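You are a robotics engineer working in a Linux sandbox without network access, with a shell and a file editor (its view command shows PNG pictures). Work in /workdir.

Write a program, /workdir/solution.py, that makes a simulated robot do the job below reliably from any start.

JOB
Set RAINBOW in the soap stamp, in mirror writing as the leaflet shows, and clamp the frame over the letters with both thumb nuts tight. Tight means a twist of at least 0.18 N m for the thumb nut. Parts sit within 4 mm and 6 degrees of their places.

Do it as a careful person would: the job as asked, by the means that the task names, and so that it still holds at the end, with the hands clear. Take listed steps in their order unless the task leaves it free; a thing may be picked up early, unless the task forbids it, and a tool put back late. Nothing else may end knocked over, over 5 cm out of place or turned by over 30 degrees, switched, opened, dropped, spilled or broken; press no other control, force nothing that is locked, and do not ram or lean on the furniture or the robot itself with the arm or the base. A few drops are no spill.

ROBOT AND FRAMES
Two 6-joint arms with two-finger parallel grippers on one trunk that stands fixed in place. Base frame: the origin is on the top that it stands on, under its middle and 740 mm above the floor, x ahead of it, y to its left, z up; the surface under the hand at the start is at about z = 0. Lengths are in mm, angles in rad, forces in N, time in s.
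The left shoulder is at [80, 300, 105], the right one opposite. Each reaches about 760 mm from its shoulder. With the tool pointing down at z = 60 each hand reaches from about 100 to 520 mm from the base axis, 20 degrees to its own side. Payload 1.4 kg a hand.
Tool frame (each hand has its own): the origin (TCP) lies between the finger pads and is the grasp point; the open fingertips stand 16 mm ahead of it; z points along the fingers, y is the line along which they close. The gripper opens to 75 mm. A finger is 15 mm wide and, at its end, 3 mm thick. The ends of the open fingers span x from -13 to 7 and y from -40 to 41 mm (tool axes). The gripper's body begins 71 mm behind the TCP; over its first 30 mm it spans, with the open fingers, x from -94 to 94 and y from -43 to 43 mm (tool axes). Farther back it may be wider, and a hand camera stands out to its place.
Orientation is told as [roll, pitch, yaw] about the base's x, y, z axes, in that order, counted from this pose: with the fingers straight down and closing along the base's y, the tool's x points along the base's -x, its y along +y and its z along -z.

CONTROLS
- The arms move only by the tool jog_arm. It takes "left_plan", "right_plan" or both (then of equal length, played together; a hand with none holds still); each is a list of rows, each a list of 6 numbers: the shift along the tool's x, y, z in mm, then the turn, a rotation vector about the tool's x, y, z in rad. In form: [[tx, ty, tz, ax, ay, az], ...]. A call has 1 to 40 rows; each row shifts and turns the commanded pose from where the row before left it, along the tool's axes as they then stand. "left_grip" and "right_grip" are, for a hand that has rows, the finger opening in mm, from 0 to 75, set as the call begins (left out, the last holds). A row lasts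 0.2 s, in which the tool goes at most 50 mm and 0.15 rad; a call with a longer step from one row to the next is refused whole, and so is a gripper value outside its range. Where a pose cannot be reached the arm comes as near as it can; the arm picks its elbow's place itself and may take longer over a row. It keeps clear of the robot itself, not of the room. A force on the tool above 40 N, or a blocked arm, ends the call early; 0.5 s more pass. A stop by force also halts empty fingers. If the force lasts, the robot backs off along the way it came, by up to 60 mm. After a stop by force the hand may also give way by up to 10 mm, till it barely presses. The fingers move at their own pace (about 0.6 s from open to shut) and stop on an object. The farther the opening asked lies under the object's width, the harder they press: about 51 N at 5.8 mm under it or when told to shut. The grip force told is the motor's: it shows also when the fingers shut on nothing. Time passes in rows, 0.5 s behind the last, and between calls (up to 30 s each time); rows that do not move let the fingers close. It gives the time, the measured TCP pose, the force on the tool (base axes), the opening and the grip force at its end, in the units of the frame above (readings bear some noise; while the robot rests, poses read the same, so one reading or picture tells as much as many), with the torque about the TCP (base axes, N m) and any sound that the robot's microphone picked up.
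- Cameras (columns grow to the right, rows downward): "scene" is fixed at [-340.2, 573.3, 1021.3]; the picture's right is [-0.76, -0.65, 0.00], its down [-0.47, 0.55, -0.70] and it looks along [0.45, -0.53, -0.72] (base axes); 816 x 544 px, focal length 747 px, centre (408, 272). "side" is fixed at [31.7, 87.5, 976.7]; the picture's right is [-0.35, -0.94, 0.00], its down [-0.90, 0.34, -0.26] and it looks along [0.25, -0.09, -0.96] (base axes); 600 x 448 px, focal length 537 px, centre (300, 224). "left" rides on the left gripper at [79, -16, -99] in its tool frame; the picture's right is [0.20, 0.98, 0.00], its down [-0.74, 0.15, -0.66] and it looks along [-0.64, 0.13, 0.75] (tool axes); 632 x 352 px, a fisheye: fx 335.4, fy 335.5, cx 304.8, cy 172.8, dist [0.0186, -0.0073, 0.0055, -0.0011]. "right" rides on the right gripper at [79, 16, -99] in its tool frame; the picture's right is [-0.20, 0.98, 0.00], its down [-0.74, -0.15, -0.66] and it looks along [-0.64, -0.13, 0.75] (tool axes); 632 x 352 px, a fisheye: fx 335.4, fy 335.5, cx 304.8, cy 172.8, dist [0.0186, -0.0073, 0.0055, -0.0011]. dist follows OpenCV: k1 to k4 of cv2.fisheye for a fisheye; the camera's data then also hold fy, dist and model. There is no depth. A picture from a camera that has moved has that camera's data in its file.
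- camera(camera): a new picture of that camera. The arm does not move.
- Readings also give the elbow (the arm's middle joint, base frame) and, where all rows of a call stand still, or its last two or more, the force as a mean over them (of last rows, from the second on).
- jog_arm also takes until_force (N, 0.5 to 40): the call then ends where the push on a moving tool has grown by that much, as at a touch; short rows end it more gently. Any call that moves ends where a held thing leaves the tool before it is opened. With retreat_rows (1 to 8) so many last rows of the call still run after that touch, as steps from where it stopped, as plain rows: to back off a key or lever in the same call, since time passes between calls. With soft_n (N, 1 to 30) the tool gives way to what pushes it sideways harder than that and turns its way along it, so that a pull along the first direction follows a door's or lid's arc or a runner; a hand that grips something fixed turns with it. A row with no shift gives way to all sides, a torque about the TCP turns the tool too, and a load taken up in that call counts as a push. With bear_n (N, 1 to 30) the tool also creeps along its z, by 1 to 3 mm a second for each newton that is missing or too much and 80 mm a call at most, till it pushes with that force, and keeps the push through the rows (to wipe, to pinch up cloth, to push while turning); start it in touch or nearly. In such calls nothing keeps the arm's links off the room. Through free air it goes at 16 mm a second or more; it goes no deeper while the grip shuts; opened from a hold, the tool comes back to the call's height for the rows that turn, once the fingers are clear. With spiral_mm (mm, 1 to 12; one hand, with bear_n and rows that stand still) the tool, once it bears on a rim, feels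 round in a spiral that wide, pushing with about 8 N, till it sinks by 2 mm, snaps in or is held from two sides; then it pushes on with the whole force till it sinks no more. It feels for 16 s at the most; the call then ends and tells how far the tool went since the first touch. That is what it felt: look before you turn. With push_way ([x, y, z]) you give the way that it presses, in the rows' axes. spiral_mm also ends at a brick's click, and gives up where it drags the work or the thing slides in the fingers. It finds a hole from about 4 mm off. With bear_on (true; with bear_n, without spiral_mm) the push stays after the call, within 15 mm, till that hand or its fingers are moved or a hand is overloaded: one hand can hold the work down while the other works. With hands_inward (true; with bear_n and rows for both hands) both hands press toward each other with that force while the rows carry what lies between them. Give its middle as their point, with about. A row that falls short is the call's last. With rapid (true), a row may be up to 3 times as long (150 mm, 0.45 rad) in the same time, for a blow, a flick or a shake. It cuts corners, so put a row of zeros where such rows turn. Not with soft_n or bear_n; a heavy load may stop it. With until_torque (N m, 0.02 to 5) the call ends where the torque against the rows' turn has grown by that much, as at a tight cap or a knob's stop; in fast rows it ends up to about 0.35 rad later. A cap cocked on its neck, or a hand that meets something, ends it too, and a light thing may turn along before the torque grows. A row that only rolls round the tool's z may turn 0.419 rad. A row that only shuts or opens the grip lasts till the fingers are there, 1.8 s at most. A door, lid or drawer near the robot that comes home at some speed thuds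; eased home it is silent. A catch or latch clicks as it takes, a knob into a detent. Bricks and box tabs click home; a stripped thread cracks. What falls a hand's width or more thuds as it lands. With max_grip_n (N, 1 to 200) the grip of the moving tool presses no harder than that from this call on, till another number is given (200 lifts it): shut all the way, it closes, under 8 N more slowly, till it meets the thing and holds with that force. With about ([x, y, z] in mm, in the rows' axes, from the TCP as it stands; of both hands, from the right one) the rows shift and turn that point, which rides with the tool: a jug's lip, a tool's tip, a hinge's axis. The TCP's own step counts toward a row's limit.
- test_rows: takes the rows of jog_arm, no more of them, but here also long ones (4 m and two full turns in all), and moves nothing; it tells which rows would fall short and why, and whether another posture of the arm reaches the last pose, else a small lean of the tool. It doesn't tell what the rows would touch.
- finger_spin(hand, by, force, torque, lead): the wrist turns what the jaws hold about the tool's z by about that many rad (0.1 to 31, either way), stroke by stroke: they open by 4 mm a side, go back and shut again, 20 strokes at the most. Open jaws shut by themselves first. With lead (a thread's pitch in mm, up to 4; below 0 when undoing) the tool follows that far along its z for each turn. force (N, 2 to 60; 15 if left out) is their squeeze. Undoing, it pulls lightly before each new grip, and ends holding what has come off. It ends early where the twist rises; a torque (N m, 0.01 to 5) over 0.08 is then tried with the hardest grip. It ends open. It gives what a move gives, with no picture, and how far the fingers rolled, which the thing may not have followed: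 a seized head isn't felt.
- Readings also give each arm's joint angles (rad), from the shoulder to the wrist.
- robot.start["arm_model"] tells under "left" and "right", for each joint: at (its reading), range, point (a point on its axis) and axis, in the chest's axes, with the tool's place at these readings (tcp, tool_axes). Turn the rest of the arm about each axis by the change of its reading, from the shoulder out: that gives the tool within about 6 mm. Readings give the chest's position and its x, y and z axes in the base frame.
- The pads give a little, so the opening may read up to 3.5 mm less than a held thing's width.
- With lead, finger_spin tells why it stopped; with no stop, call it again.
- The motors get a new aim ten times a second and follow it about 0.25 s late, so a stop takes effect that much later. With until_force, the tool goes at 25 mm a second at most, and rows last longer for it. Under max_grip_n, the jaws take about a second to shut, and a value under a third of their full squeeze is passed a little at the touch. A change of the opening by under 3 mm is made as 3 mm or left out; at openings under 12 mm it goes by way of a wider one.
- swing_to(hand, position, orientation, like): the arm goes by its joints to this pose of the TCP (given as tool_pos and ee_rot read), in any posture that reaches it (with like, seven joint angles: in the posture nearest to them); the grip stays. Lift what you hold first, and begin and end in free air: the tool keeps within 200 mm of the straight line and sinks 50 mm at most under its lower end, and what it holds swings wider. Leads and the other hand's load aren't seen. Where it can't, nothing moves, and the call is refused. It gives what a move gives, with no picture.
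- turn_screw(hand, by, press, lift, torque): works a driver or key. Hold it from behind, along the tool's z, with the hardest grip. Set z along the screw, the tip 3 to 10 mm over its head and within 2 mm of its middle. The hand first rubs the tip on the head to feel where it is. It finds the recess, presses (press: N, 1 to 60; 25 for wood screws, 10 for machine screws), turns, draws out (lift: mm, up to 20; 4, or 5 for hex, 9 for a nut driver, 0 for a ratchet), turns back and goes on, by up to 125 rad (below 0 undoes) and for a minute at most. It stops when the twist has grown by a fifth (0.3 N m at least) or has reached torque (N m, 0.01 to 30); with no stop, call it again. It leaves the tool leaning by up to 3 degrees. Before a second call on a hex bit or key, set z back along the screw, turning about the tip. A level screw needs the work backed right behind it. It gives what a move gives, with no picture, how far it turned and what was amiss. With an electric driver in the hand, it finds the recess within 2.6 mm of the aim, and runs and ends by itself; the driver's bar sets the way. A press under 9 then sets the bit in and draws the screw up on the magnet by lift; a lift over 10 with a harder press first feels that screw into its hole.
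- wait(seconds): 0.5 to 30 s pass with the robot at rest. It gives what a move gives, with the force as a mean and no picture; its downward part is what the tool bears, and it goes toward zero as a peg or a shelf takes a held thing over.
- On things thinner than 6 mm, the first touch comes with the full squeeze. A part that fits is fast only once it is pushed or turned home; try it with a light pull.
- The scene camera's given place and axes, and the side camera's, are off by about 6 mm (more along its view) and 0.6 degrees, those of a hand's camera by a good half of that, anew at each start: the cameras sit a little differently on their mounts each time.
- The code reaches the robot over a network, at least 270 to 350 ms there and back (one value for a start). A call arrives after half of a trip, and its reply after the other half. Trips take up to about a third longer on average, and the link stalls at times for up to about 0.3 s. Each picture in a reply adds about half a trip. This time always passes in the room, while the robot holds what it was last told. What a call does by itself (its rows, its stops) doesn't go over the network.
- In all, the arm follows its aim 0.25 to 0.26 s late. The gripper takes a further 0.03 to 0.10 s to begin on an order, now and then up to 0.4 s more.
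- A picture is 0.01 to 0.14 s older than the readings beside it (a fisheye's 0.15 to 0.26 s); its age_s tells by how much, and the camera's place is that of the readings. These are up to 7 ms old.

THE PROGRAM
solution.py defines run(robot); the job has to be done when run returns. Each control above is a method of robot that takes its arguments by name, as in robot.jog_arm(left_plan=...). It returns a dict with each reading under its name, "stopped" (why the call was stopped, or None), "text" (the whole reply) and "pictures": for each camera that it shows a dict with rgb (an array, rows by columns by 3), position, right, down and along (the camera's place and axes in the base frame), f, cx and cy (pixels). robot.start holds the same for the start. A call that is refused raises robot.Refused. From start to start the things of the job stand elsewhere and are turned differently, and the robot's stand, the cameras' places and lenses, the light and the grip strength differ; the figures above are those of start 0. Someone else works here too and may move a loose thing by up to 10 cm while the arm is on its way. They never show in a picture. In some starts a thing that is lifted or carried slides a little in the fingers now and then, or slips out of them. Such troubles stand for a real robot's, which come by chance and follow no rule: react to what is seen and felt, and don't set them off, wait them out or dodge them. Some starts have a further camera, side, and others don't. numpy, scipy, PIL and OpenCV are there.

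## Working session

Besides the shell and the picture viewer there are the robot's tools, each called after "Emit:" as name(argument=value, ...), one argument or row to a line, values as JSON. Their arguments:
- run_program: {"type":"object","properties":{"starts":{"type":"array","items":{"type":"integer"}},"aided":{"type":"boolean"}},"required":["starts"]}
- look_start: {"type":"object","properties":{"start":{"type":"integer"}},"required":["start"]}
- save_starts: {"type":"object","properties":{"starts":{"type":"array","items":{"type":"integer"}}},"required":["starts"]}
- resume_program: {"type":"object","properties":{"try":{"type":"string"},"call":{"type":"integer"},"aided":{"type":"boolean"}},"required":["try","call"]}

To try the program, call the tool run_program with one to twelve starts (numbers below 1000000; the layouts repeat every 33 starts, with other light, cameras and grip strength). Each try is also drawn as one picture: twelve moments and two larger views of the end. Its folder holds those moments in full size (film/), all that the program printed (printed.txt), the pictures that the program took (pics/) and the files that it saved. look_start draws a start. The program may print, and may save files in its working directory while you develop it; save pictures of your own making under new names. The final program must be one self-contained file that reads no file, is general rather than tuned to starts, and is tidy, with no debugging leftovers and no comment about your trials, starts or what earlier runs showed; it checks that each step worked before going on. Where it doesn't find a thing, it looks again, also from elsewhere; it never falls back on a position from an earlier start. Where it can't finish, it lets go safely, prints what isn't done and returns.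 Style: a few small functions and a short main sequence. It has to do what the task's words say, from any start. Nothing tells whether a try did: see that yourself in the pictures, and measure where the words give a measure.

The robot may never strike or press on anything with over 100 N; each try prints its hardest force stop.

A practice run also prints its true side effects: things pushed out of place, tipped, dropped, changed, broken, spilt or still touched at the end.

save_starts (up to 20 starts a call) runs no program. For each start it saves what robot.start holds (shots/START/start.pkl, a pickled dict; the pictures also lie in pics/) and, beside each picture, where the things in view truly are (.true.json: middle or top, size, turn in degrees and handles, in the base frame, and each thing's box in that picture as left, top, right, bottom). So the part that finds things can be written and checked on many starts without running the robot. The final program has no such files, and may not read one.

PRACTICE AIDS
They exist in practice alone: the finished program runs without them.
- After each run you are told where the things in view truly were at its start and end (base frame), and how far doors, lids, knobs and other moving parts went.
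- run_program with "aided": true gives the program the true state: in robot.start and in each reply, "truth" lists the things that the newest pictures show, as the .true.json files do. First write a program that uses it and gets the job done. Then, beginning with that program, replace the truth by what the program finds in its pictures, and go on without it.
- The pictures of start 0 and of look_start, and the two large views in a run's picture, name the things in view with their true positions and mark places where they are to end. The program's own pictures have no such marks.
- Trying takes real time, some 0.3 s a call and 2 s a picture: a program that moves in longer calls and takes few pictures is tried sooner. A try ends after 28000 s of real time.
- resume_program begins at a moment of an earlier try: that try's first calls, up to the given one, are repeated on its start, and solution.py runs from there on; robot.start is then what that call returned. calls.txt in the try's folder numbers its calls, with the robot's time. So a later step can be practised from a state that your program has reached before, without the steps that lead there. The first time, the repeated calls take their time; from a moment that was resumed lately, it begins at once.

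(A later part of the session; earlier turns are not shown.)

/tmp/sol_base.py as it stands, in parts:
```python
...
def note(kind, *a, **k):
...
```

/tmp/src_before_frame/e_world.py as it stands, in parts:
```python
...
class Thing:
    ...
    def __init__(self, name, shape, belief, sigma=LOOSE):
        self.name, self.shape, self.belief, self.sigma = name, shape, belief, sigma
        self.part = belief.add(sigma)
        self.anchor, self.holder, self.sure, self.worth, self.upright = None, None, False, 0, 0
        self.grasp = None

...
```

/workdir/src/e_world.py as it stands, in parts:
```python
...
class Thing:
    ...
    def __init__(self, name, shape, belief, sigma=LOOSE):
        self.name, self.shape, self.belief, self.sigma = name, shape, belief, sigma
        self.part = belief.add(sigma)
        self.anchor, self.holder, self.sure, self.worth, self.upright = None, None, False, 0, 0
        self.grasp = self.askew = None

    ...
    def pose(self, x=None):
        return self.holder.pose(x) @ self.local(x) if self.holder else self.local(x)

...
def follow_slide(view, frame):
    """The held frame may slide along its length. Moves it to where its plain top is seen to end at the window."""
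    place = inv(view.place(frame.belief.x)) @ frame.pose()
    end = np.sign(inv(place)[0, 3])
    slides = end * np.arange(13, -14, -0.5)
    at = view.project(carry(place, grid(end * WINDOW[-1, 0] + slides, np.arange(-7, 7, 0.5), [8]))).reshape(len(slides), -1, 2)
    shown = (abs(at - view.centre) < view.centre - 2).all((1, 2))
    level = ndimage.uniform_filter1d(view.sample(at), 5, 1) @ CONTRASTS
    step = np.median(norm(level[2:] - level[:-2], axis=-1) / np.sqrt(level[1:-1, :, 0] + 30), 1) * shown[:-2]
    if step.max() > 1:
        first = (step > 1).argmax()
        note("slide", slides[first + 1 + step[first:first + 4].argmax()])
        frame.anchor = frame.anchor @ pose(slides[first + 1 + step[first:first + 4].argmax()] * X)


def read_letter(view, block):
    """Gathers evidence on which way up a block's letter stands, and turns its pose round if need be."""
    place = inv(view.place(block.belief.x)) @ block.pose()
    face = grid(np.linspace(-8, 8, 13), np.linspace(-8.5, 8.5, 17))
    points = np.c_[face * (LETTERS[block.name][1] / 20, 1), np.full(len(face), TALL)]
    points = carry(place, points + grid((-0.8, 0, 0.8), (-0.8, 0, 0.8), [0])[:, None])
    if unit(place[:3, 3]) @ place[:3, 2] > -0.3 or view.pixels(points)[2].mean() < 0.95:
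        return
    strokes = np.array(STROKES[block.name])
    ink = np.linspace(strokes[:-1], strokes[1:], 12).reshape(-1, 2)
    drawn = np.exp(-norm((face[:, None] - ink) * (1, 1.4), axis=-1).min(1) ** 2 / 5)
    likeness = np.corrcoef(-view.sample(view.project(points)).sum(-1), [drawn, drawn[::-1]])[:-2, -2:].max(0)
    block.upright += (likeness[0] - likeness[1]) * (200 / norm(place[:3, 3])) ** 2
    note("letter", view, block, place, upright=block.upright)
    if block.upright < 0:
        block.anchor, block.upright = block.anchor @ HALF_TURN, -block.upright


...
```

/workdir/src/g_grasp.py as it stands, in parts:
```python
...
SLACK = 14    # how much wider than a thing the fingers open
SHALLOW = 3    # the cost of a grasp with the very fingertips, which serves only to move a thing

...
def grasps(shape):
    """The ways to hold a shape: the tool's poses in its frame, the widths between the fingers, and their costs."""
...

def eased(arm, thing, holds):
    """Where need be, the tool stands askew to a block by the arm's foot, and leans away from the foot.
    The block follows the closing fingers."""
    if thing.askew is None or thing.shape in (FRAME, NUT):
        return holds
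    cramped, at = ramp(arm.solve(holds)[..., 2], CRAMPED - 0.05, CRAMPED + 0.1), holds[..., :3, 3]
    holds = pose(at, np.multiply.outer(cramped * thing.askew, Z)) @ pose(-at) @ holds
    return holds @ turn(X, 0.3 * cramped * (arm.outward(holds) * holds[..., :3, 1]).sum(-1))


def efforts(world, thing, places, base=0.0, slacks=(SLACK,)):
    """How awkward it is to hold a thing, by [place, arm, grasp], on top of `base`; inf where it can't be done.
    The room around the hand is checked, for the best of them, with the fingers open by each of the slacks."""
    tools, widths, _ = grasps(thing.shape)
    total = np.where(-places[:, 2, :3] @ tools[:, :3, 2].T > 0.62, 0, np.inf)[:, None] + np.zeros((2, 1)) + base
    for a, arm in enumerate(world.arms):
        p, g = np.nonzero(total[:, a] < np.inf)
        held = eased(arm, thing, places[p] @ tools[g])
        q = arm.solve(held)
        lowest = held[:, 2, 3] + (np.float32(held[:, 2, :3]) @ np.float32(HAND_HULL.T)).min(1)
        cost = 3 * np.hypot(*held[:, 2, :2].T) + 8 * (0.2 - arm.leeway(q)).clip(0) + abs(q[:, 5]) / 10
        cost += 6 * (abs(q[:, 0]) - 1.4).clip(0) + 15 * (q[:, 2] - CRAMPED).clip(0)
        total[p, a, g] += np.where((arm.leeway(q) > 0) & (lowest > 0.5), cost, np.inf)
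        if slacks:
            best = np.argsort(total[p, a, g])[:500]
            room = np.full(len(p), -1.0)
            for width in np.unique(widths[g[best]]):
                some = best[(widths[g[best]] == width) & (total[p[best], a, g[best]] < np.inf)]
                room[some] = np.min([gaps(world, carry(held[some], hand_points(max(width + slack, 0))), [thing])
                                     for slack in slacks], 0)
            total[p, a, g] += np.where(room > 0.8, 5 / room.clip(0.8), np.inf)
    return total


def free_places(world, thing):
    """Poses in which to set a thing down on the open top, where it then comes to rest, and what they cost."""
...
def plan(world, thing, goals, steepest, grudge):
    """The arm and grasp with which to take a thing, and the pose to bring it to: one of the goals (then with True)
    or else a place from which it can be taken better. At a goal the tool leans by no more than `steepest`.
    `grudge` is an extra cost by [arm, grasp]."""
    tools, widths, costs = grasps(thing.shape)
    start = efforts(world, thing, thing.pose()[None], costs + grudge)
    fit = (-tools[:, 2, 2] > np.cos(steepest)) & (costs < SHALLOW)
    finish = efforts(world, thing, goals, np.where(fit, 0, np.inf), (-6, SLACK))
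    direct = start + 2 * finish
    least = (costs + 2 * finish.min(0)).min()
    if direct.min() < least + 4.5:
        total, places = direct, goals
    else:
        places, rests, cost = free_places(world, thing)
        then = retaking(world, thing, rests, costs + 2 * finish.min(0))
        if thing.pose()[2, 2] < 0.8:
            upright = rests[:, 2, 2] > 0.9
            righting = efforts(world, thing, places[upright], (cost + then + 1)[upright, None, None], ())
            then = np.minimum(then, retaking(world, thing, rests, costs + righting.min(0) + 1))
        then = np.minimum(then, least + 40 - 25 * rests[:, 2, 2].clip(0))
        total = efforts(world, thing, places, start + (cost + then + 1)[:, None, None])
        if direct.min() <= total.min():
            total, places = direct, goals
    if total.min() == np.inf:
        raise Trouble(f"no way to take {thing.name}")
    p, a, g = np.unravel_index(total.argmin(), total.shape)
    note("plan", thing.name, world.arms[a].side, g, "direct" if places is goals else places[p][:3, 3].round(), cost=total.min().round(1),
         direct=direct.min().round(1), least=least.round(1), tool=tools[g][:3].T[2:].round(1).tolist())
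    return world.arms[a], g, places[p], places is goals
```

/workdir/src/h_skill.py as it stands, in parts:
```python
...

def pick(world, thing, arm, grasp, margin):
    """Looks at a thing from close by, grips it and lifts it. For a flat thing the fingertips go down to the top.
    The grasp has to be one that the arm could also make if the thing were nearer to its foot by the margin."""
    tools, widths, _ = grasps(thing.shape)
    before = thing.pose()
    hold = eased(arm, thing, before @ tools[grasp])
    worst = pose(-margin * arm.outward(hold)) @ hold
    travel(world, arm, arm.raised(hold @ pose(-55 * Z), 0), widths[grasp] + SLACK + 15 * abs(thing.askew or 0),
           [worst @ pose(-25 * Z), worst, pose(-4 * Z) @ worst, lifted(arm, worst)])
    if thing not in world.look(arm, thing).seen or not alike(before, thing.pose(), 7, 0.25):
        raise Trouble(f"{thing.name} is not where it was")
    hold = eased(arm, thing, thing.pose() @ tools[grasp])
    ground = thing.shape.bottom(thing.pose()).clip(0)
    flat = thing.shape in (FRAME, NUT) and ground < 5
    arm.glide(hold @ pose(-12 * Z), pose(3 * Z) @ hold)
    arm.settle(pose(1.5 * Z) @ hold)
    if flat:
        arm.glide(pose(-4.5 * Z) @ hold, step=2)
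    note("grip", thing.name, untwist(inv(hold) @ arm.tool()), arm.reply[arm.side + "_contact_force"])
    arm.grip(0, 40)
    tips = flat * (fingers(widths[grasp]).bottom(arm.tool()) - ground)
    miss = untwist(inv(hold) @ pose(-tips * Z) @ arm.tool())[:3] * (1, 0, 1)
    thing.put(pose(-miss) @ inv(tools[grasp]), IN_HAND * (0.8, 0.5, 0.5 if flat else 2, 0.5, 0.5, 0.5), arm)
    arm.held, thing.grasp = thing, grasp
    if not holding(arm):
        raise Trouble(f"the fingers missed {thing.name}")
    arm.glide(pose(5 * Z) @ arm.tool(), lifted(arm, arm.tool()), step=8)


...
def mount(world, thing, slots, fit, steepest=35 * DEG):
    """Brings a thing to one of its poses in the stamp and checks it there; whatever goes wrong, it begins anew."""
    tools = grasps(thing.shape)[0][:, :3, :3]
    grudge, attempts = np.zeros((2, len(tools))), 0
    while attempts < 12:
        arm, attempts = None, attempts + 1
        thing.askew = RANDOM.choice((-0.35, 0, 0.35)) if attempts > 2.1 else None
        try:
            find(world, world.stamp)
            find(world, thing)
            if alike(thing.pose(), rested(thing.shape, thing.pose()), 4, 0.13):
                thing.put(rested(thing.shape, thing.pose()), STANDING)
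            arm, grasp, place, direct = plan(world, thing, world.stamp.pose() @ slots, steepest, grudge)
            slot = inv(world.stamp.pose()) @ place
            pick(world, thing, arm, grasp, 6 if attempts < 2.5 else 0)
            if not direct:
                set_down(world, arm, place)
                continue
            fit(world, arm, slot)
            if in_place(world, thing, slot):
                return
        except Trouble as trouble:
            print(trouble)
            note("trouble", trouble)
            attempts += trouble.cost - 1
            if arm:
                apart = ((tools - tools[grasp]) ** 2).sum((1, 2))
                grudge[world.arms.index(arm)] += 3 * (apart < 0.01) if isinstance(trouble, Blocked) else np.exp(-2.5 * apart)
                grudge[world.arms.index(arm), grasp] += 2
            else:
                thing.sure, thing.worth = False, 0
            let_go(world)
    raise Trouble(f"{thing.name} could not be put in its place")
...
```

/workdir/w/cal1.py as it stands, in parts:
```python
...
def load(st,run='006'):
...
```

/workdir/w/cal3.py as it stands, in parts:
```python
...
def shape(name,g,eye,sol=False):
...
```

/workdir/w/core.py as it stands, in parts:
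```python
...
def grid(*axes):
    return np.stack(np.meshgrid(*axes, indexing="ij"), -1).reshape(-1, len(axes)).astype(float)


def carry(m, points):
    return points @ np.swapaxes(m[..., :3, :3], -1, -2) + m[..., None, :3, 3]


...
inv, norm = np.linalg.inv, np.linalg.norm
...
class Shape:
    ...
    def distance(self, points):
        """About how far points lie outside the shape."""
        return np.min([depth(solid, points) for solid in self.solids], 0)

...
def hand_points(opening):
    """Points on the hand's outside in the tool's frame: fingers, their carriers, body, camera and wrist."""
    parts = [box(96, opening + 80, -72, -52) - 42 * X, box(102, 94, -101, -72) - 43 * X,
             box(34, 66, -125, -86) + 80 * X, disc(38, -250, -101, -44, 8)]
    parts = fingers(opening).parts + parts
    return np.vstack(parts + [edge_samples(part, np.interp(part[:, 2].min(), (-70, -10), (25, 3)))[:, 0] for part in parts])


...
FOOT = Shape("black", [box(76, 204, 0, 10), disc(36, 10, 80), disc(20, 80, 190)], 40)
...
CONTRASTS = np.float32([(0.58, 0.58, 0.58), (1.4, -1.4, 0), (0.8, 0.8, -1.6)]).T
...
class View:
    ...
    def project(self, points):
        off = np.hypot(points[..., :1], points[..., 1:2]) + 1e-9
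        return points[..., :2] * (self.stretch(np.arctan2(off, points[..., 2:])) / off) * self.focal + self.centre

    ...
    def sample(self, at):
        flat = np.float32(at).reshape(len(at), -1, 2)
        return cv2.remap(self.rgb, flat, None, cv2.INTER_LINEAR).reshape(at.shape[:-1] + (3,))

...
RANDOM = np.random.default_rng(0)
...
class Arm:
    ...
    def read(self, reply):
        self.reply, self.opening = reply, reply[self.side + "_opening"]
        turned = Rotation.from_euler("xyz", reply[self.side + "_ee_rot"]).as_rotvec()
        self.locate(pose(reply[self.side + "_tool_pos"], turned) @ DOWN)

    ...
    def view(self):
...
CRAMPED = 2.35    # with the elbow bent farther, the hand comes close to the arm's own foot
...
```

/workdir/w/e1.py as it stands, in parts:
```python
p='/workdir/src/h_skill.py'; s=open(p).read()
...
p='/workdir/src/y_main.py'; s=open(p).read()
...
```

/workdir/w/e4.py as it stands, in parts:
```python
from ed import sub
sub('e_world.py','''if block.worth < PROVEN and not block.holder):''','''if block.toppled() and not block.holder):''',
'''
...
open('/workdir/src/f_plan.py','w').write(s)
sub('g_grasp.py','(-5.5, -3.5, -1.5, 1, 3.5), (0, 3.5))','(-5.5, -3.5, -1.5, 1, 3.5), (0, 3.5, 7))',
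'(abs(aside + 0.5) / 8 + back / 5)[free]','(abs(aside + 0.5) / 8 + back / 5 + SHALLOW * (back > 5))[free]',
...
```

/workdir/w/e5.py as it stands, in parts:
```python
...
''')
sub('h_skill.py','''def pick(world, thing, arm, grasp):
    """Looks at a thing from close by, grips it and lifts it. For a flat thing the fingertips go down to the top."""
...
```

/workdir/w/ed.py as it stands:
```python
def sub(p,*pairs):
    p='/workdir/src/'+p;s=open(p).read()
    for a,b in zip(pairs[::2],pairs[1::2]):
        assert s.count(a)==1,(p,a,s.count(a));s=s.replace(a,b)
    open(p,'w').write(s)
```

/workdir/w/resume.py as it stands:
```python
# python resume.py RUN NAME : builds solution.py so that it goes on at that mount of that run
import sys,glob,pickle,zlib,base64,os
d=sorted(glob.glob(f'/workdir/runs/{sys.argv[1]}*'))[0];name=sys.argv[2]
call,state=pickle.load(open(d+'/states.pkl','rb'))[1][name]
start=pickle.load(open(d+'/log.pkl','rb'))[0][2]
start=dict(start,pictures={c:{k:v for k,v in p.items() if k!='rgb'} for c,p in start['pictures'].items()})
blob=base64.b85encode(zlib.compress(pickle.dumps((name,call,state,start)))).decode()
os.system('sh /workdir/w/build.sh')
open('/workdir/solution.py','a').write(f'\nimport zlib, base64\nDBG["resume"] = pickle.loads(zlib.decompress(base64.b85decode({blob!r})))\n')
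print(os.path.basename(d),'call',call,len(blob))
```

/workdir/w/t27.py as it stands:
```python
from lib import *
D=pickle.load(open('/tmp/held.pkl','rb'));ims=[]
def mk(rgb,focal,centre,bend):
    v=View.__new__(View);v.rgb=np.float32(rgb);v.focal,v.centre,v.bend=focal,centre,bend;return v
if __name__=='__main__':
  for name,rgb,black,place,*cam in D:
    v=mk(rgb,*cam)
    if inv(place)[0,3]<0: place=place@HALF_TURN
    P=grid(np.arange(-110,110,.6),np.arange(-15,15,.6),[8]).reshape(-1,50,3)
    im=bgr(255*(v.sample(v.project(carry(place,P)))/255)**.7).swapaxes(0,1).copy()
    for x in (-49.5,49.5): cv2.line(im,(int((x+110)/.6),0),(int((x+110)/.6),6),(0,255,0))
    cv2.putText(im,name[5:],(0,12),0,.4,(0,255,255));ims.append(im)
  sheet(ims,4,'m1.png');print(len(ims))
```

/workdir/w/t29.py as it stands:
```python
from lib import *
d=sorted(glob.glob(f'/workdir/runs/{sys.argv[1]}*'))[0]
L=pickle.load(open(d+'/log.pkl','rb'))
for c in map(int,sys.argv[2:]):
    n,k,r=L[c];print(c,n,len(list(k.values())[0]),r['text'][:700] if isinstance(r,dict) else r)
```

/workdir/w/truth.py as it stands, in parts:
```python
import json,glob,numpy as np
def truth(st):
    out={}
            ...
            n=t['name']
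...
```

```bash
cd /workdir/w; export OMP_NUM_THREADS=1; cat > t30.py <<'E'
from t27 import *
out=[]
for name,rgb,black,place,*cam in D:
    v=mk(rgb,*cam)
    toward=np.sign(inv(place)[0,3])
    s=np.arange(13,-14,-.5)
    P=carry(place,grid(toward*(49.5+s),np.arange(-7,7.1,.5),[8]))
    at=v.project(P).reshape(len(s),-1,2)
    ok=((at>0)&(at<(631,351))).all((1,2));s=s[ok]
    c=v.sample(at[ok])
    lev=ndimage.uniform_filter1d(c,5,1)@CONTRASTS
    g=np.median(norm(lev[2:]-lev[:-2],axis=-1)/np.sqrt(lev[1:-1,:,0]+30),1);i=np.argmax(g>0.8);j=i+np.argmax(g[i:i+4])+1
    ref=lev[0].mean(0);d=(norm(lev-ref,axis=-1)/norm(ref)).mean(1)
    k=np.argmax(d>.17)
    out.append(f"{name[5:]} {d[:max(j-2,1)].max():.2f} {d[j+1:j+4].max():.2f} {s[k]-s[j]:4.1f}")
for i in range(0,60,6): print(' | '.join(out[i:i+6]))
E
python t30.py
```

```text
24#68 0.06 0.44  0.5 | 24#69 0.03 0.57  0.5 | 24#70 0.05 1.28  0.0 | 27#60 0.04 0.51  0.0 | 27#61 0.04 0.38  0.5 | 27#62 0.08 0.35  1.0
28#74 0.04 0.55  0.0 | 28#75 0.03 0.58  0.0 | 28#76 0.01 0.77  0.0 | t4#57 0.03 0.42  0.0 | t4#58 0.09 0.60  1.0 | t4#59 0.04 0.87  0.0
12#60 0.05 0.46  0.5 | 12#61 0.05 0.63  0.0 | 12#62 0.06 1.72  1.0 | 13#60 0.03 0.38  0.0 | 13#61 0.03 0.41  0.0 | 13#62 0.08 1.50  1.0
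15#61 0.05 0.57  0.0 | 15#62 0.08 0.52  0.0 | 15#63 0.03 0.81  0.5 | 17#69 0.07 0.50  0.0 | 17#70 0.10 0.45  0.0 | 17#71 0.07 1.18  0.0
t6#54 0.05 0.43  0.0 | t6#55 0.06 0.39  0.0 | t6#56 0.04 1.57  1.0 | t8#54 0.04 0.47  0.5 | t8#55 0.03 0.62  0.0 | t8#56 0.03 1.19  0.5
19#75 0.03 0.42  0.0 | 19#76 0.03 0.50  0.0 | 19#77 0.02 0.77  0.0 | 20#57 0.11 0.53  0.5 | 20#58 0.16 0.51  1.0 | 20#59 0.06 0.59 -0.5
20#60 0.11 0.79  0.5 | 20#61 0.16 0.42  1.0 | 20#62 0.12 0.89  0.5 | 20#65 0.02 0.40  0.0 | 20#66 0.03 0.60  0.5 | 20#67 0.02 0.71 -0.5
20#68 0.02 0.34  0.0 | 20#69 0.02 0.61  0.0 | 20#70 0.02 0.77  0.0 | 21#60 0.01 0.42  0.0 | 21#61 0.01 0.46  0.0 | 21#62 0.01 1.05  0.5
22#60 0.04 0.46  0.0 | 22#61 0.04 0.44  0.0 | 22#62 0.06 1.45  1.0 | 25#67 0.05 0.39  0.0 | 25#68 0.15 0.48  0.5 | 25#69 0.03 0.75  0.5
26#63 0.05 0.56  0.0 | 26#64 0.06 0.57  0.0 | 26#65 0.04 1.42  0.5 | 30#63 0.03 0.37 -0.5 | 30#64 0.06 0.59  0.0 | 30#65 0.02 0.66  0.0
```

```bash
cd /workdir/w; export OMP_NUM_THREADS=1; cat > e6.py <<'E'
from ed import sub
s=open('/workdir/src/e_world.py').read()
a=s[s.index("    shown = (abs(at - view.centre)"):s.index("def read_letter(")]
sub('e_world.py',a,'''    shown = np.all((at > 0) & (at + 1 < view.rgb.shape[1::-1]), axis=(1, 2))
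    level = ndimage.uniform_filter1d(view.sample(at), 5, 1) @ CONTRASTS
    plain = level[shown.argmax()].mean(0)
    for slide in slides[shown & (norm(level - plain, axis=-1).mean(1) > 0.22 * norm(plain))][:1]:
        note("slide", slide)
        frame.anchor = frame.anchor @ pose(slide * X)


''')
E
python e6.py; python t25.py
```

```text
036_start11 
036_start27 #60   0.5   0.5   0.5 (-0) | #61   0.4   0.4   0.6 (-2) | #62   0.6   0.6   0.6 (-0)
036_start24 #68  -2.4  -2.4  -2.4 (-0) | #69  -0.9  -0.3  -0.9 (-2) | #70  -0.7  -2.0  -0.7 (-3)
036_start28 #74  -1.0  -1.0  -1.0 (-2) | #75  -0.8  -0.8  -1.1 (-2) | #76  -0.8  -0.8  -0.9 (-2)
/036_start4 #57  -0.6  -0.8  -0.2 (-2) | #58  -1.1  -1.2  -1.0 (-1) | #59  -1.4  -1.4  -1.2 (-1)
038_start12 #60  -0.6   0.1  -0.6 (-4) | #61  -0.7  -0.6  -0.6 (-4) | #62  -1.3  -0.4  -1.2 (-3)
038_start15 #61  -2.2  -2.3  -2.4 (2) | #62  -0.3  -0.3  -0.2 (-1) | #63  -2.5  -0.3  -0.3 (-0)
038_start13 #60  -0.3  -0.3  -0.3 (-1) | #61  -0.3  -0.3  -0.3 (-1) | #62  -1.3  -1.3  -1.3 (-0)
038_start17 #69  -1.4  -1.2  -1.0 (-0) | #70  -1.8  -1.7  -1.7 (1) | #71  -1.6  -2.7  -1.6 (0)
/038_start6 #54  -0.1   0.9  -0.1 (2) | #55   1.1   1.1   1.1 (0) | #56  -0.1  -0.1  -0.1 (1)
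/038_start8 #54  -0.7  -0.4  -0.6 (-1) | #55  -0.7  -1.4  -0.6 (-2) | #56  -0.6   2.2  -0.4 (-2)
039_start19 #75  -0.5  -0.4  -0.5 (-0) | #76  -0.6  -0.6  -0.6 (0) | #77  -0.6  -0.6  -1.9 (-2)
039_start21 #60   0.1   0.1   0.1 (-1) | #61   0.1   0.1   0.1 (-1) | #62  -0.1  -0.1  -0.1 (-1)
039_start22 #60  -0.9  -0.9  -0.9 (2) | #61  -0.8  -0.8  -0.8 (2) | #62  -1.0  -1.0  -1.0 (2)
039_start23 
039_start25 #67  -1.8  -1.8  -2.0 (2) | #68  -0.5  -0.4  -0.5 (1) | #69  -1.2  -3.0  -1.3 (2)
039_start20 #57  -5.8  -5.8  -5.7 (-0) | #58  -5.6  -5.8   7.1 (-13) | #59  -5.9  -5.9   9.0 (-15) | #60  -7.4  -9.9   8.1 (-15) | #61  -7.9  -7.3  -7.3 (-0) | #62  -7.2  -8.7  -8.7 (1) | #65   6.3   6.3   6.3 (-2) | #66   5.3   5.3   5.3 (0) | #67   2.6   4.9   4.9 (-1) | #68   5.3   5.4   5.6 (-1) | #69   5.2   5.2   5.4 (-1) | #70   5.2   3.2   5.2 (-1)
039_start26 #63  -2.0  -0.6  -0.6 (0) | #64  -0.8  -0.8  -0.8 (0) | #65  -1.0  -1.0  -1.0 (0)
039_start30 #63  -1.6  -1.6  -1.6 (1) | #64   0.4   0.5   0.4 (-2) | #65   0.5   0.5   0.5 (-0)
```

```bash
cd /workdir/w; export OMP_NUM_THREADS=1; cat > e6.py <<'E'
from ed import sub
sub('h_skill.py','''            print(trouble)
            note("trouble", trouble)
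            attempts +=''','''            if not isinstance(trouble, Blocked):
                print(f"Trying again: {trouble}.")
            note("trouble", trouble)
            attempts +=''')
E
python e6.py; python resume.py 039_start23 O
```

```text
039_start23 call 199 235659
```

Emit:
resume_program(
  try="039_start23",
  call=199,
  aided=true,
)

```text
start 23: the program ran to its end; ended at 783 s after 303 calls; force stops 0; side effects: none; picture: runs/042_start23/film.png
truly, at the start (base frame, mm): red letter block middle [301.0, 153.0, 15.0], turned -53.0 degrees; orange letter block middle [126.0, -148.0, 15.0], turned 11.0 degrees; yellow letter block middle [179.0, 184.0, 15.0], turned 64.0 degrees; green letter block middle [400.0, -73.0, 15.0], turned -118.0 degrees; teal letter block middle [129.0, 107.0, 15.0], turned -160.0 degrees; blue letter block middle [149.0, -314.0, 15.0], turned -159.0 degrees; purple letter block middle [269.0, -19.0, 15.0], turned 3.0 degrees; clamp frame middle [271.0, -222.0, 4.0], turned -4.0 degrees; thumb nut middle [277.0, 99.0, 6.0], turned -10.0 degrees; thumb nut middle [155.0, -15.0, 6.0], turned 62.0 degrees; red soap arch middle [298.0, -342.0, 27.0], turned -86.0 degrees; green soap arch middle [213.0, -358.0, 17.0], turned -94.0 degrees; yellow soap arch middle [355.0, -500.0, 20.0], turned -93.0 degrees; rainbow leaflet middle [529.0, -500.0, 133.0], turned -90.0 degrees; rainbow mould middle [240.0, -500.0, 20.0], turned -90.0 degrees; letter rack middle [315.0, -40.0, 6.0], turned -90.0 degrees
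truly, at the end (base frame, mm): red letter block middle [216.0, -82.0, 31.0], turned -90.0 degrees; orange letter block middle [216.0, -68.0, 31.0], turned -90.0 degrees; yellow letter block middle [216.0, -56.0, 31.0], turned 90.0 degrees; green letter block middle [216.0, -44.0, 31.0], turned -90.0 degrees; teal letter block middle [216.0, -31.0, 31.0], turned -90.0 degrees; blue letter block middle [149.0, -314.0, 15.0], turned -159.0 degrees; purple letter block middle [269.0, -19.0, 15.0], turned 3.0 degrees; clamp frame middle [271.0, -222.0, 4.0], turned -4.0 degrees; thumb nut middle [277.0, 99.0, 6.0], turned -10.0 degrees; thumb nut middle [155.0, -15.0, 6.0], turned 62.0 degrees; rainbow mould middle [240.0, -500.0, 20.0], turned -90.0 degrees; green soap arch middle [213.0, -358.0, 17.0], turned -94.0 degrees; yellow soap arch middle [355.0, -500.0, 20.0], turned -93.0 degrees; red soap arch middle [298.0, -342.0, 27.0], turned -86.0 degrees; blue soap arch middle [215.0, -640.0, 13.0], turned -85.0 degrees; orange soap arch middle [300.0, -655.0, 24.0], turned -87.0 degrees
Trying again: the right arm was stopped: out of reach.
Not done: O could not be put in its place
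cpu 104 MB 163
```

```bash
cd /workdir/runs; grep -v "^trouble the robot\|test_rows" 042*/dbg.txt | cut -c1-220 | head -50
```

```text
==== mount O at call 199
plan O right 469 [140. 120.   0.] cost=9.6 direct=inf least=2.2 tool=[[0.0, 0.0, -1.0], [0.0, 1.5, 31.0]]
plan O right 488 [140. 105.   0.] cost=11.2 direct=inf least=2.2 tool=[[-0.0, -0.3, -1.0], [0.0, 2.5, 34.3]]
plan O right 472 [125.  90.   0.] cost=13.1 direct=inf least=2.2 tool=[[0.0, 0.0, -1.0], [-0.0, -1.0, 31.0]]
plan O right 491 [140. 105.   0.] cost=14.6 direct=inf least=2.2 tool=[[-0.0, -0.3, -1.0], [0.0, 0.1, 34.9]]
plan O right 470 [125.  90.   0.] cost=16.2 direct=inf least=2.2 tool=[[0.0, 0.0, -1.0], [0.0, 1.5, 34.5]]
plan O right 490 [125. 105.   0.] cost=18.3 direct=inf least=2.2 tool=[[-0.0, -0.3, -1.0], [-0.0, -0.8, 31.6]]
plan O right 787 direct cost=6.8 direct=6.8 least=2.2 tool=[[-0.0, 0.0, -1.0], [-5.5, 0.0, 31.0]]
plan O right 802 direct cost=8.7 direct=8.7 least=2.2 tool=[[0.3, -0.0, -1.0], [-7.9, 0.0, 29.2]]
plan O right 790 direct cost=10.0 direct=10.0 least=2.2 tool=[[-0.0, 0.0, -1.0], [-3.5, 0.0, 31.0]]
plan O right 772 direct cost=10.4 direct=10.4 least=2.2 tool=[[-0.3, 0.0, -1.0], [-2.7, 0.0, 32.1]]
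plan O right 1112 [140. 120.   0.] cost=10.6 direct=11.9 least=2.2 tool=[[-0.0, -0.0, -1.0], [-0.0, -1.5, 31.0]]
plan O right 454 [215. 150.   0.] cost=11.3 direct=11.9 least=2.2 tool=[[0.0, 0.3, -1.0], [-0.0, -1.1, 31.0]]
plan O right 144 direct cost=8.9 direct=8.9 least=2.2 tool=[[0.0, 0.0, -1.0], [5.5, 0.0, 31.0]]
plan O right 823 [ 110. -120.    0.] cost=10.2 direct=12.0 least=2.2 tool=[[0.5, -0.0, -0.9], [-6.3, 0.0, 28.9]]
plan O right 803 direct cost=12.0 direct=12.0 least=2.2 tool=[[0.3, -0.0, -1.0], [-8.8, 0.0, 32.6]]
#0 c297 look r [ 173. -312.   85.] ['O']: frame .94m.53/.17/.93/3 O .64m.68/1/.65/2
   c298 jog_arm: None | 
trouble the right arm was stopped: out of reach
plan O right 1097 [200. 150.   0.] cost=11.9 direct=inf least=2.1 tool=[[-0.0, -0.3, -1.0], [0.0, 1.1, 31.0]]
plan O right 1127 [125.  90.   0.] cost=10.8 direct=inf least=2.1 tool=[[0.0, 0.3, -1.0], [-0.0, -4.0, 30.3]]
plan O right 1145 [125.  90.   0.] cost=12.0 direct=inf least=2.1 tool=[[0.0, 0.5, -0.9], [-0.0, -4.1, 30.2]]
plan O right 1115 [155. 120.   0.] cost=12.5 direct=inf least=2.1 tool=[[-0.0, -0.0, -1.0], [0.0, 1.0, 31.0]]
plan O right 451 [170. 150.   0.] cost=14.2 direct=inf least=2.1 tool=[[0.0, 0.3, -1.0], [0.0, 0.8, 31.6]]
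plan O right 805 direct cost=13.3 direct=13.3 least=2.1 tool=[[0.3, -0.0, -1.0], [-6.0, 0.0, 29.8]]
plan O right 788 direct cost=13.4 direct=13.4 least=2.1 tool=[[-0.0, 0.0, -1.0], [-5.5, 0.0, 34.5]]
plan O right 1094 [230. 150.   0.] cost=15.1 direct=inf least=2.1 tool=[[-0.0, -0.3, -1.0], [-0.0, -0.8, 31.6]]
plan O right 434 [170. 165.   0.] cost=15.7 direct=inf least=2.1 tool=[[0.0, 0.5, -0.9], [-0.0, -2.0, 35.4]]
plan O right 773 direct cost=13.7 direct=13.7 least=2.1 tool=[[-0.3, 0.0, -1.0], [-1.8, 0.0, 35.5]]
plan O right 806 direct cost=16.5 direct=16.5 least=2.1 tool=[[0.3, -0.0, -1.0], [-6.9, 0.0, 33.1]]
plan O right 791 direct cost=16.7 direct=16.7 least=2.1 tool=[[-0.0, 0.0, -1.0], [-3.5, 0.0, 34.5]]
plan O right 775 direct cost=17.3 direct=17.3 least=2.1 tool=[[-0.3, 0.0, -1.0], [-0.8, 0.0, 31.6]]
plan O right 1130 [125.  90.   0.] cost=13.8 direct=inf least=2.1 tool=[[0.0, 0.3, -1.0], [-0.0, -1.6, 30.9]]
plan O right 1109 [125.  90.   0.] cost=16.6 direct=inf least=2.1 tool=[[-0.0, -0.0, -1.0], [-0.0, -3.5, 31.0]]
plan O right 455 [140. 105.   0.] cost=17.3 direct=inf least=2.1 tool=[[0.0, 0.3, -1.0], [-0.0, -2.0, 34.4]]
plan O right 473 [140. 105.   0.] cost=19.1 direct=20.0 least=2.1 tool=[[0.0, 0.0, -1.0], [-0.0, -1.0, 34.5]]
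plan O right 812 [ 110. -120.    0.] cost=19.9 direct=20.0 least=2.1 tool=[[0.3, -0.0, -1.0], [-2.5, 0.0, 34.3]]
plan O right 1142 [125.  90.   0.] cost=15.2 direct=inf least=2.1 tool=[[0.0, 0.5, -0.9], [-0.0, -6.3, 28.9]]
plan O right 793 direct cost=20.2 direct=20.2 least=2.1 tool=[[-0.0, 0.0, -1.0], [-1.5, 0.0, 31.0]]
plan O right 776 direct cost=20.6 direct=20.6 least=2.1 tool=[[-0.3, 0.0, -1.0], [0.1, -0.0, 34.9]]
plan O right 439 [155. 150.   0.] cost=16.2 direct=inf least=2.1 tool=[[0.0, 0.5, -0.9], [-0.0, -3.7, 30.4]]
plan O right 448 [200. 135.   0.] cost=20.8 direct=23.0 least=2.1 tool=[[0.0, 0.3, -1.0], [0.0, 2.7, 32.1]]
plan O right 1100 [215. 150.   0.] cost=16.9 direct=inf least=2.1 tool=[[-0.0, -0.3, -1.0], [0.0, 3.6, 30.4]]
plan O right 1118 [125.  90.   0.] cost=19.7 direct=inf least=2.1 tool=[[-0.0, -0.0, -1.0], [0.0, 3.5, 31.0]]
plan O right 1124 [125.  90.   0.] cost=17.1 direct=inf least=2.1 tool=[[0.0, 0.3, -1.0], [-0.0, -6.0, 29.8]]
plan O right 1091 [200. 135.   0.] cost=21.1 direct=inf least=2.1 tool=[[-0.0, -0.3, -1.0], [-0.0, -2.7, 32.1]]
plan O right 463 [140. 105.   0.] cost=22.2 direct=inf least=2.1 tool=[[0.0, 0.0, -1.0], [0.0, 5.5, 31.0]]
plan O right 1148 [ 110. -120.    0.] cost=18.6 direct=inf least=2.1 tool=[[0.0, 0.5, -0.9], [-0.0, -2.0, 31.4]]
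plan O right 436 [200. 135.   0.] cost=19.2 direct=inf least=2.1 tool=[[0.0, 0.5, -0.9], [-0.0, -2.0, 31.4]]
plan O right 811 [ 110. -135.    0.] cost=22.8 direct=23.0 least=2.1 tool=[[0.3, -0.0, -1.0], [-1.6, 0.0, 30.9]]
```

```bash
cd /workdir/w; export OMP_NUM_THREADS=1; cat > e6.py <<'E'
from ed import sub
s=open('/workdir/src/g_grasp.py').read()
a=s[s.index("def eased("):s.index("def efforts(")]
sub('g_grasp.py',a,'',
'''def efforts(world, thing, places, base=0.0, slacks=(SLACK,)):''','''def efforts(world, thing, places, base=0.0, slacks=(SLACK,), skew=SKEWS[0]):''',
'held = eased(arm, thing, places[p] @ tools[g])','held = places[p] @ (tools @ skew)[g]',
'''            total[p, a, g] += np.where(room > 0.8, 5 / room.clip(0.8), np.inf)
''','''            total[p, a, g] += np.where(room > 0.8, 5 / room.clip(0.8), np.inf)
            tight = (q[:, 2] > CRAMPED - 0.15) & (room > 0.8)
            foot = FOOT.distance(carry(held[tight], hand_points(34)) - arm.base[:3, 3] * (1, 1, 0)).min(1)
            total[p[tight], a, g[tight]] += (26 - foot).clip(0) / 2
''',
'''SHALLOW = 3 ''','''SKEWS = pose(turn=grid((0, -0.27, 0.27), [0], (0, -0.35, 0.35)))    # of the tool; a block follows the closing fingers
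SHALLOW = 3 ''',
'''    """The arm and grasp with which to take a thing, and the pose to bring it to: one of the goals (then with True)
    or else a place from which it can be taken better. At a goal the tool leans by no more than `steepest`.
    `grudge` is an extra cost by [arm, grasp]."""
    tools, widths, costs = grasps(thing.shape)
    start = efforts(world, thing, thing.pose()[None], costs + grudge)
''','''    """The arm, grasp and skew with which to take a thing, and the pose to bring it to: one of the goals (then with
    True) or else a place from which it can be taken better. At a goal the tool leans by no more than `steepest`.
    `grudge` is an extra cost by [arm, grasp], for what has failed before."""
    tools, widths, costs = grasps(thing.shape)
    starts = [efforts(world, thing, thing.pose()[None], costs + grudge)]
    if thing in world.blocks and (grudge.max() > 8 or starts[0].min() == np.inf):
        starts += [efforts(world, thing, thing.pose()[None], costs + grudge + RANDOM.uniform(2, 4), (SLACK + 6,), skew)
                   for skew in SKEWS[1:]]
    start = np.min(starts, 0)
''',
'''    return world.arms[a], g, places[p], places is goals''','''    return world.arms[a], g, np.argmin(starts, 0)[0, a, g], places[p], places is goals''',
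'cost=total.min().round(1),','cost=total.min().round(1), skew=np.argmin(starts, 0)[0, a, g],')
sub('h_skill.py','eased(arm, thing, before @ tools[grasp])','before @ tools[grasp] @ SKEWS[skew]','eased(arm, thing, thing.pose() @ tools[grasp])','thing.pose() @ tools[grasp] @ SKEWS[skew]',
' + 15 * abs(thing.askew or 0)',' + 6 * (skew > 0)',
'''        thing.askew = RANDOM.choice((-0.35, 0, 0.35)) if attempts > 2.1 else None
''','',
'def pick(world, thing, arm, grasp, margin)','def pick(world, thing, arm, grasp, skew, margin)',
'arm, grasp, place, direct = plan','arm, grasp, skew, place, direct = plan',
'pick(world, thing, arm, grasp, 6 if attempts < 2.5 else 0)','pick(world, thing, arm, grasp, skew, 6 if attempts < 3.5 else 0)')
sub('e_world.py','self.grasp = self.askew = None','self.grasp = None')
E
python e6.py; python resume.py 039_start23 O; grep -n "plan(" t7.py t22.py
```

```text
039_start23 call 199 235659
t7.py:16:                arm,g,place,d=plan(w,b,w.stamp.pose()@slots,steep,0)
t22.py:21:                arm,g,place,d=plan(w,b,w.stamp.pose()@slots,.6,0)
```

Emit:
resume_program(
  try="039_start23",
  call=199,
  aided=true,
)

```text
start 23: the program ran to its end; ended at 924 s after 274 calls; force stops 0; side effects: none; picture: runs/043_start23/film.png
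truly, at the start (base frame, mm): red letter block middle [301.0, 153.0, 15.0], turned -53.0 degrees; orange letter block middle [126.0, -148.0, 15.0], turned 11.0 degrees; yellow letter block middle [179.0, 184.0, 15.0], turned 64.0 degrees; green letter block middle [400.0, -73.0, 15.0], turned -118.0 degrees; teal letter block middle [129.0, 107.0, 15.0], turned -160.0 degrees; blue letter block middle [149.0, -314.0, 15.0], turned -159.0 degrees; purple letter block middle [269.0, -19.0, 15.0], turned 3.0 degrees; clamp frame middle [271.0, -222.0, 4.0], turned -4.0 degrees; thumb nut middle [277.0, 99.0, 6.0], turned -10.0 degrees; thumb nut middle [155.0, -15.0, 6.0], turned 62.0 degrees; red soap arch middle [298.0, -342.0, 27.0], turned -86.0 degrees; green soap arch middle [213.0, -358.0, 17.0], turned -94.0 degrees; yellow soap arch middle [355.0, -500.0, 20.0], turned -93.0 degrees; rainbow leaflet middle [529.0, -500.0, 133.0], turned -90.0 degrees; rainbow mould middle [240.0, -500.0, 20.0], turned -90.0 degrees; letter rack middle [315.0, -40.0, 6.0], turned -90.0 degrees
truly, at the end (base frame, mm): red letter block middle [216.0, -82.0, 31.0], turned -90.0 degrees; orange letter block middle [216.0, -68.0, 31.0], turned -90.0 degrees; yellow letter block middle [216.0, -56.0, 31.0], turned 90.0 degrees; green letter block middle [216.0, -44.0, 31.0], turned -90.0 degrees; teal letter block middle [216.0, -31.0, 31.0], turned -90.0 degrees; blue letter block middle [131.0, -322.0, 7.0], turned 29.0 degrees; purple letter block middle [269.0, -19.0, 15.0], turned 3.0 degrees; clamp frame middle [271.0, -222.0, 4.0], turned -4.0 degrees; thumb nut middle [277.0, 99.0, 6.0], turned -10.0 degrees; thumb nut middle [155.0, -15.0, 6.0], turned 62.0 degrees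; rainbow mould middle [240.0, -500.0, 20.0], turned -90.0 degrees; green soap arch middle [213.0, -358.0, 17.0], turned -94.0 degrees; yellow soap arch middle [355.0, -500.0, 20.0], turned -93.0 degrees; red soap arch middle [298.0, -342.0, 27.0], turned -86.0 degrees; blue soap arch middle [215.0, -640.0, 13.0], turned -85.0 degrees; orange soap arch middle [300.0, -655.0, 24.0], turned -87.0 degrees
Trying again: the left arm was stopped: out of reach.
Trying again: O is not where it was.
Not done: O could not be put in its place
cpu 195 MB 226
```

```bash
cd /workdir/runs; grep -v "^trouble the robot\|test_rows" 043*/dbg.txt | cut -c1-200 | head -50
```

```text
==== mount O at call 199
plan O right 488 [140. 120.   0.] cost=14.4 skew=0 direct=inf least=2.2 tool=[[-0.0, -0.3, -1.0], [0.0, 2.5, 34.3]]
plan O right 463 [140. 105.   0.] cost=15.5 skew=0 direct=inf least=2.2 tool=[[0.0, 0.0, -1.0], [0.0, 5.5, 31.0]]
plan O right 491 [125.  90.   0.] cost=17.8 skew=0 direct=inf least=2.2 tool=[[-0.0, -0.3, -1.0], [0.0, 0.1, 34.9]]
plan O right 464 [140. 105.   0.] cost=19.0 skew=0 direct=inf least=2.2 tool=[[0.0, 0.0, -1.0], [0.0, 5.5, 34.5]]
plan O right 490 [125.  90.   0.] cost=21.5 skew=0 direct=inf least=2.2 tool=[[-0.0, -0.3, -1.0], [-0.0, -0.8, 31.6]]
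plan O right 802 direct cost=11.2 skew=1 direct=11.2 least=2.2 tool=[[0.3, -0.0, -1.0], [-7.9, 0.0, 29.2]]
plan O right 787 direct cost=11.3 skew=4 direct=11.3 least=2.2 tool=[[-0.0, 0.0, -1.0], [-5.5, 0.0, 31.0]]
plan O right 826 [ 110. -120.    0.] cost=12.6 skew=1 direct=14.0 least=2.2 tool=[[0.5, -0.0, -0.9], [-4.1, 0.0, 30.2]]
plan O right 805 direct cost=14.1 skew=1 direct=14.1 least=2.2 tool=[[0.3, -0.0, -1.0], [-6.0, 0.0, 29.8]]
plan O right 790 direct cost=14.7 skew=3 direct=14.7 least=2.2 tool=[[-0.0, 0.0, -1.0], [-3.5, 0.0, 31.0]]
plan O right 1104 [140. 120.   0.] cost=14.3 skew=5 direct=17.9 least=2.2 tool=[[-0.0, -0.3, -1.0], [0.0, 6.9, 33.1]]
plan O left 419 [ 110. -120.    0.] cost=15.1 skew=7 direct=17.3 least=2.2 tool=[[0.0, 0.7, -0.7], [-0.0, -5.7, 34.4]]
plan O left 105 [ 110. -120.    0.] cost=15.0 skew=5 direct=17.0 least=2.2 tool=[[0.7, 0.0, -0.7], [-6.0, 0.0, 29.1]]
#0 c279 look l [ 178. -286.   62.] ['O']: frame!! .94m.45/.22/.43/4 O .82m.77/1/.84/4
   c281 jog_arm: None | 
trouble the left arm was stopped: out of reach
plan O right 827 [ 110. -135.    0.] cost=16.1 skew=1 direct=18.6 least=2.1 tool=[[0.5, -0.0, -0.9], [-5.9, 0.0, 33.2]]
   c282 jog_arm: None | 
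   c283 jog_arm: None | 
plan O right 449 [215. 150.   0.] cost=16.3 skew=7 direct=18.4 least=2.1 tool=[[0.0, 0.3, -1.0], [0.0, 1.8, 35.5]]
plan O right 1113 [125.  90.   0.] cost=17.7 skew=5 direct=18.8 least=2.1 tool=[[-0.0, -0.0, -1.0], [-0.0, -1.5, 34.5]]
plan O right 1101 [185. 150.   0.] cost=18.6 skew=5 direct=19.2 least=2.1 tool=[[-0.0, -0.3, -1.0], [0.0, 4.5, 33.8]]
plan O right 788 direct cost=18.9 skew=4 direct=18.9 least=2.1 tool=[[-0.0, 0.0, -1.0], [-5.5, 0.0, 34.5]]
plan O right 773 direct cost=18.4 skew=3 direct=18.4 least=2.1 tool=[[-0.3, 0.0, -1.0], [-1.8, 0.0, 35.5]]
plan O right 1116 [ 125. -135.    0.] cost=19.4 skew=5 direct=19.5 least=2.1 tool=[[-0.0, -0.0, -1.0], [0.0, 1.0, 34.5]]
plan O right 452 [170. 165.   0.] cost=19.5 skew=7 direct=19.8 least=2.1 tool=[[0.0, 0.3, -1.0], [-0.0, -0.1, 34.9]]
plan O right 845 [200. 135.   0.] cost=18.4 skew=7 direct=19.7 least=2.1 tool=[[0.7, -0.0, -0.7], [-7.1, 0.0, 33.0]]
plan O right 803 direct cost=18.1 skew=1 direct=18.1 least=2.1 tool=[[0.3, -0.0, -1.0], [-8.8, 0.0, 32.6]]
plan O right 821 [ 110. -120.    0.] cost=19.6 skew=0 direct=21.7 least=2.1 tool=[[0.5, -0.0, -0.9], [-9.8, 0.0, 30.9]]
plan O right 472 [125.  90.   0.] cost=20.1 skew=7 direct=21.7 least=2.1 tool=[[0.0, 0.0, -1.0], [-0.0, -1.0, 31.0]]
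#1 c358 look r [ 154. -307.   84.] ['O']: frame .96m.79/.78/.97/1 O!! .44m.38/1/.10/7 ?O[142,-316]L.78 O .87m.80/1/.79/1
trouble O is not where it was
plan O right 863 [200. 135.   7.] cost=44.5 skew=5 direct=inf least=2.1 tool=[[1.0, -0.0, -0.3], [-17.8, 0.0, 20.1]]
plan O right 863 [125. 105.   7.] cost=44.9 skew=5 direct=inf least=2.1 tool=[[1.0, -0.0, -0.3], [-17.8, 0.0, 20.1]]
plan O right 863 [245. 195.   7.] cost=48.7 skew=5 direct=inf least=2.1 tool=[[1.0, -0.0, -0.3], [-17.8, 0.0, 20.1]]
plan O right 863 [140. 105.   7.] cost=54.8 skew=5 direct=inf least=2.1 tool=[[1.0, -0.0, -0.3], [-17.8, 0.0, 20.1]]
plan O right 863 [170. 135.   7.] cost=59.4 skew=5 direct=inf least=2.1 tool=[[1.0, -0.0, -0.3], [-17.8, 0.0, 20.1]]
plan O right 863 [260. 165.   7.] cost=63.4 skew=5 direct=inf least=2.1 tool=[[1.0, -0.0, -0.3], [-17.8, 0.0, 20.1]]
plan O right 863 [290. 165.   7.] cost=70.6 skew=5 direct=inf least=2.1 tool=[[1.0, -0.0, -0.3], [-17.8, 0.0, 20.1]]
plan O right 863 [260. 165.   7.] cost=74.9 skew=5 direct=inf least=2.1 tool=[[1.0, -0.0, -0.3], [-17.8, 0.0, 20.1]]
plan O right 863 [110. 120.   7.] cost=79.0 skew=5 direct=inf least=2.1 tool=[[1.0, -0.0, -0.3], [-17.8, 0.0, 20.1]]
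plan O right 863 [305. 165.   7.] cost=84.6 skew=5 direct=inf least=2.1 tool=[[1.0, -0.0, -0.3], [-17.8, 0.0, 20.1]]
plan O right 863 [215. 150.   7.] cost=89.5 skew=5 direct=inf least=2.1 tool=[[1.0, -0.0, -0.3], [-17.8, 0.0, 20.1]]
plan O right 863 [200. 165.   7.] cost=94.6 skew=5 direct=inf least=2.1 tool=[[1.0, -0.0, -0.3], [-17.8, 0.0, 20.1]]
plan O right 863 [260. 195.   7.] cost=99.8 skew=5 direct=inf least=2.1 tool=[[1.0, -0.0, -0.3], [-17.8, 0.0, 20.1]]
plan O right 863 [305. 180.   7.] cost=104.6 skew=5 direct=inf least=2.1 tool=[[1.0, -0.0, -0.3], [-17.8, 0.0, 20.1]]
plan O right 863 [290. 180.   7.] cost=110.2 skew=5 direct=inf least=2.1 tool=[[1.0, -0.0, -0.3], [-17.8, 0.0, 20.1]]
plan O right 863 [185. 150.   7.] cost=114.2 skew=5 direct=inf least=2.1 tool=[[1.0, -0.0, -0.3], [-17.8, 0.0, 20.1]]
plan O right 863 [305. 180.   7.] cost=120.3 skew=5 direct=inf least=2.1 tool=[[1.0, -0.0, -0.3], [-17.8, 0.0, 20.1]]
```

```bash
cd /workdir/w; export OMP_NUM_THREADS=1; python t29.py 043 280 281 | cut -c1-900; cat > t31.py <<'E'
from lib import *
d=sorted(glob.glob(f'/workdir/runs/{sys.argv[1]}*'))[0]
call,st=pickle.load(open(d+'/states.pkl','rb'))[1][sys.argv[2]]
room,votes=np.float32(st['room']),np.float32(st['votes'])
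im=np.stack([128+room*3,128+votes*60,255*(room>0)],-1).clip(0,255).astype(np.uint8)[:130,:150]
cv2.imwrite('m1.png',cv2.resize(im,None,fx=5,fy=5,interpolation=0)[::-1,::-1])
E
python t31.py 039_start23 O
```

```text
280 jog_arm 15 time_s: 650.6
left_tool_pos: [171.2, -306.6, 22.2]
left_ee_rot: [0.574, -0.679, 3.045]
left_contact_force: [4.0, -1.0, 7.5]
left_mean force: [4.62, 0.05, 8.26]
left_ft_torque: [0.13, 0.07, -0.14]
left_opening: 39.8
left_grasp_force: 0.1
left_joint angles: [1.25, 1.269, 0.0, 0.37, 1.094, 0.792, -1.609]
left_elbow: [146.3, 41.8, 183.1]
right_tool_pos: [200.7, -479.2, 160.2]
right_ee_rot: [0.014, -0.178, -0.913]
right_contact_force: [1.0, -1.3, 0.7]
right_mean force: [1.46, -1.45, 0.89]
right_ft_torque: [-0.04, -0.01, 0.03]
right_opening: 33.9
right_grasp_force: 0.0
right_joint angles: [-0.915, -0.155, 0.0, 1.812, 1.306, 1.557, -0.002]
right_elbow: [47.1, -282.9, 366.0]
left joints allow a turn
281 jog_arm 4 time_s: 651.6
left_tool_pos: [171.2, -306.6, 22.2]
left_ee_rot: [0.574, -0.679, 3.045]
left_contact_force: [4.7, -0.7, 7.8]
left_ft_torque: [0.14, 0.07, -0.16]
left_opening: 39.8
left_grasp_force: 0.1
left_joint angles: [1.25, 1.269, 0.0, 0.37, 1.094, 0.792, -1.609]
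left_elbow: [146.3, 41.8, 183.1]
left hand out of reach, approached as far as the arm can: row 1 (row 1: the arm would meet the robot's body; short by 17.0 mm and 0.052 rad)
right_tool_pos: [200.4, -479.0, 160.2]
right_ee_rot: [0.014, -0.178, -0.913]
right_contact_force: [0.6, -1.4, 1.2]
right_ft_torque: [-0.07, 0.01, 0.04]
right_opening: 33.9
right_grasp_force: 0.0
right_joint angles: [-0.915, -0.155, 0.0, 1.812, 1.306, 1.557, -
```

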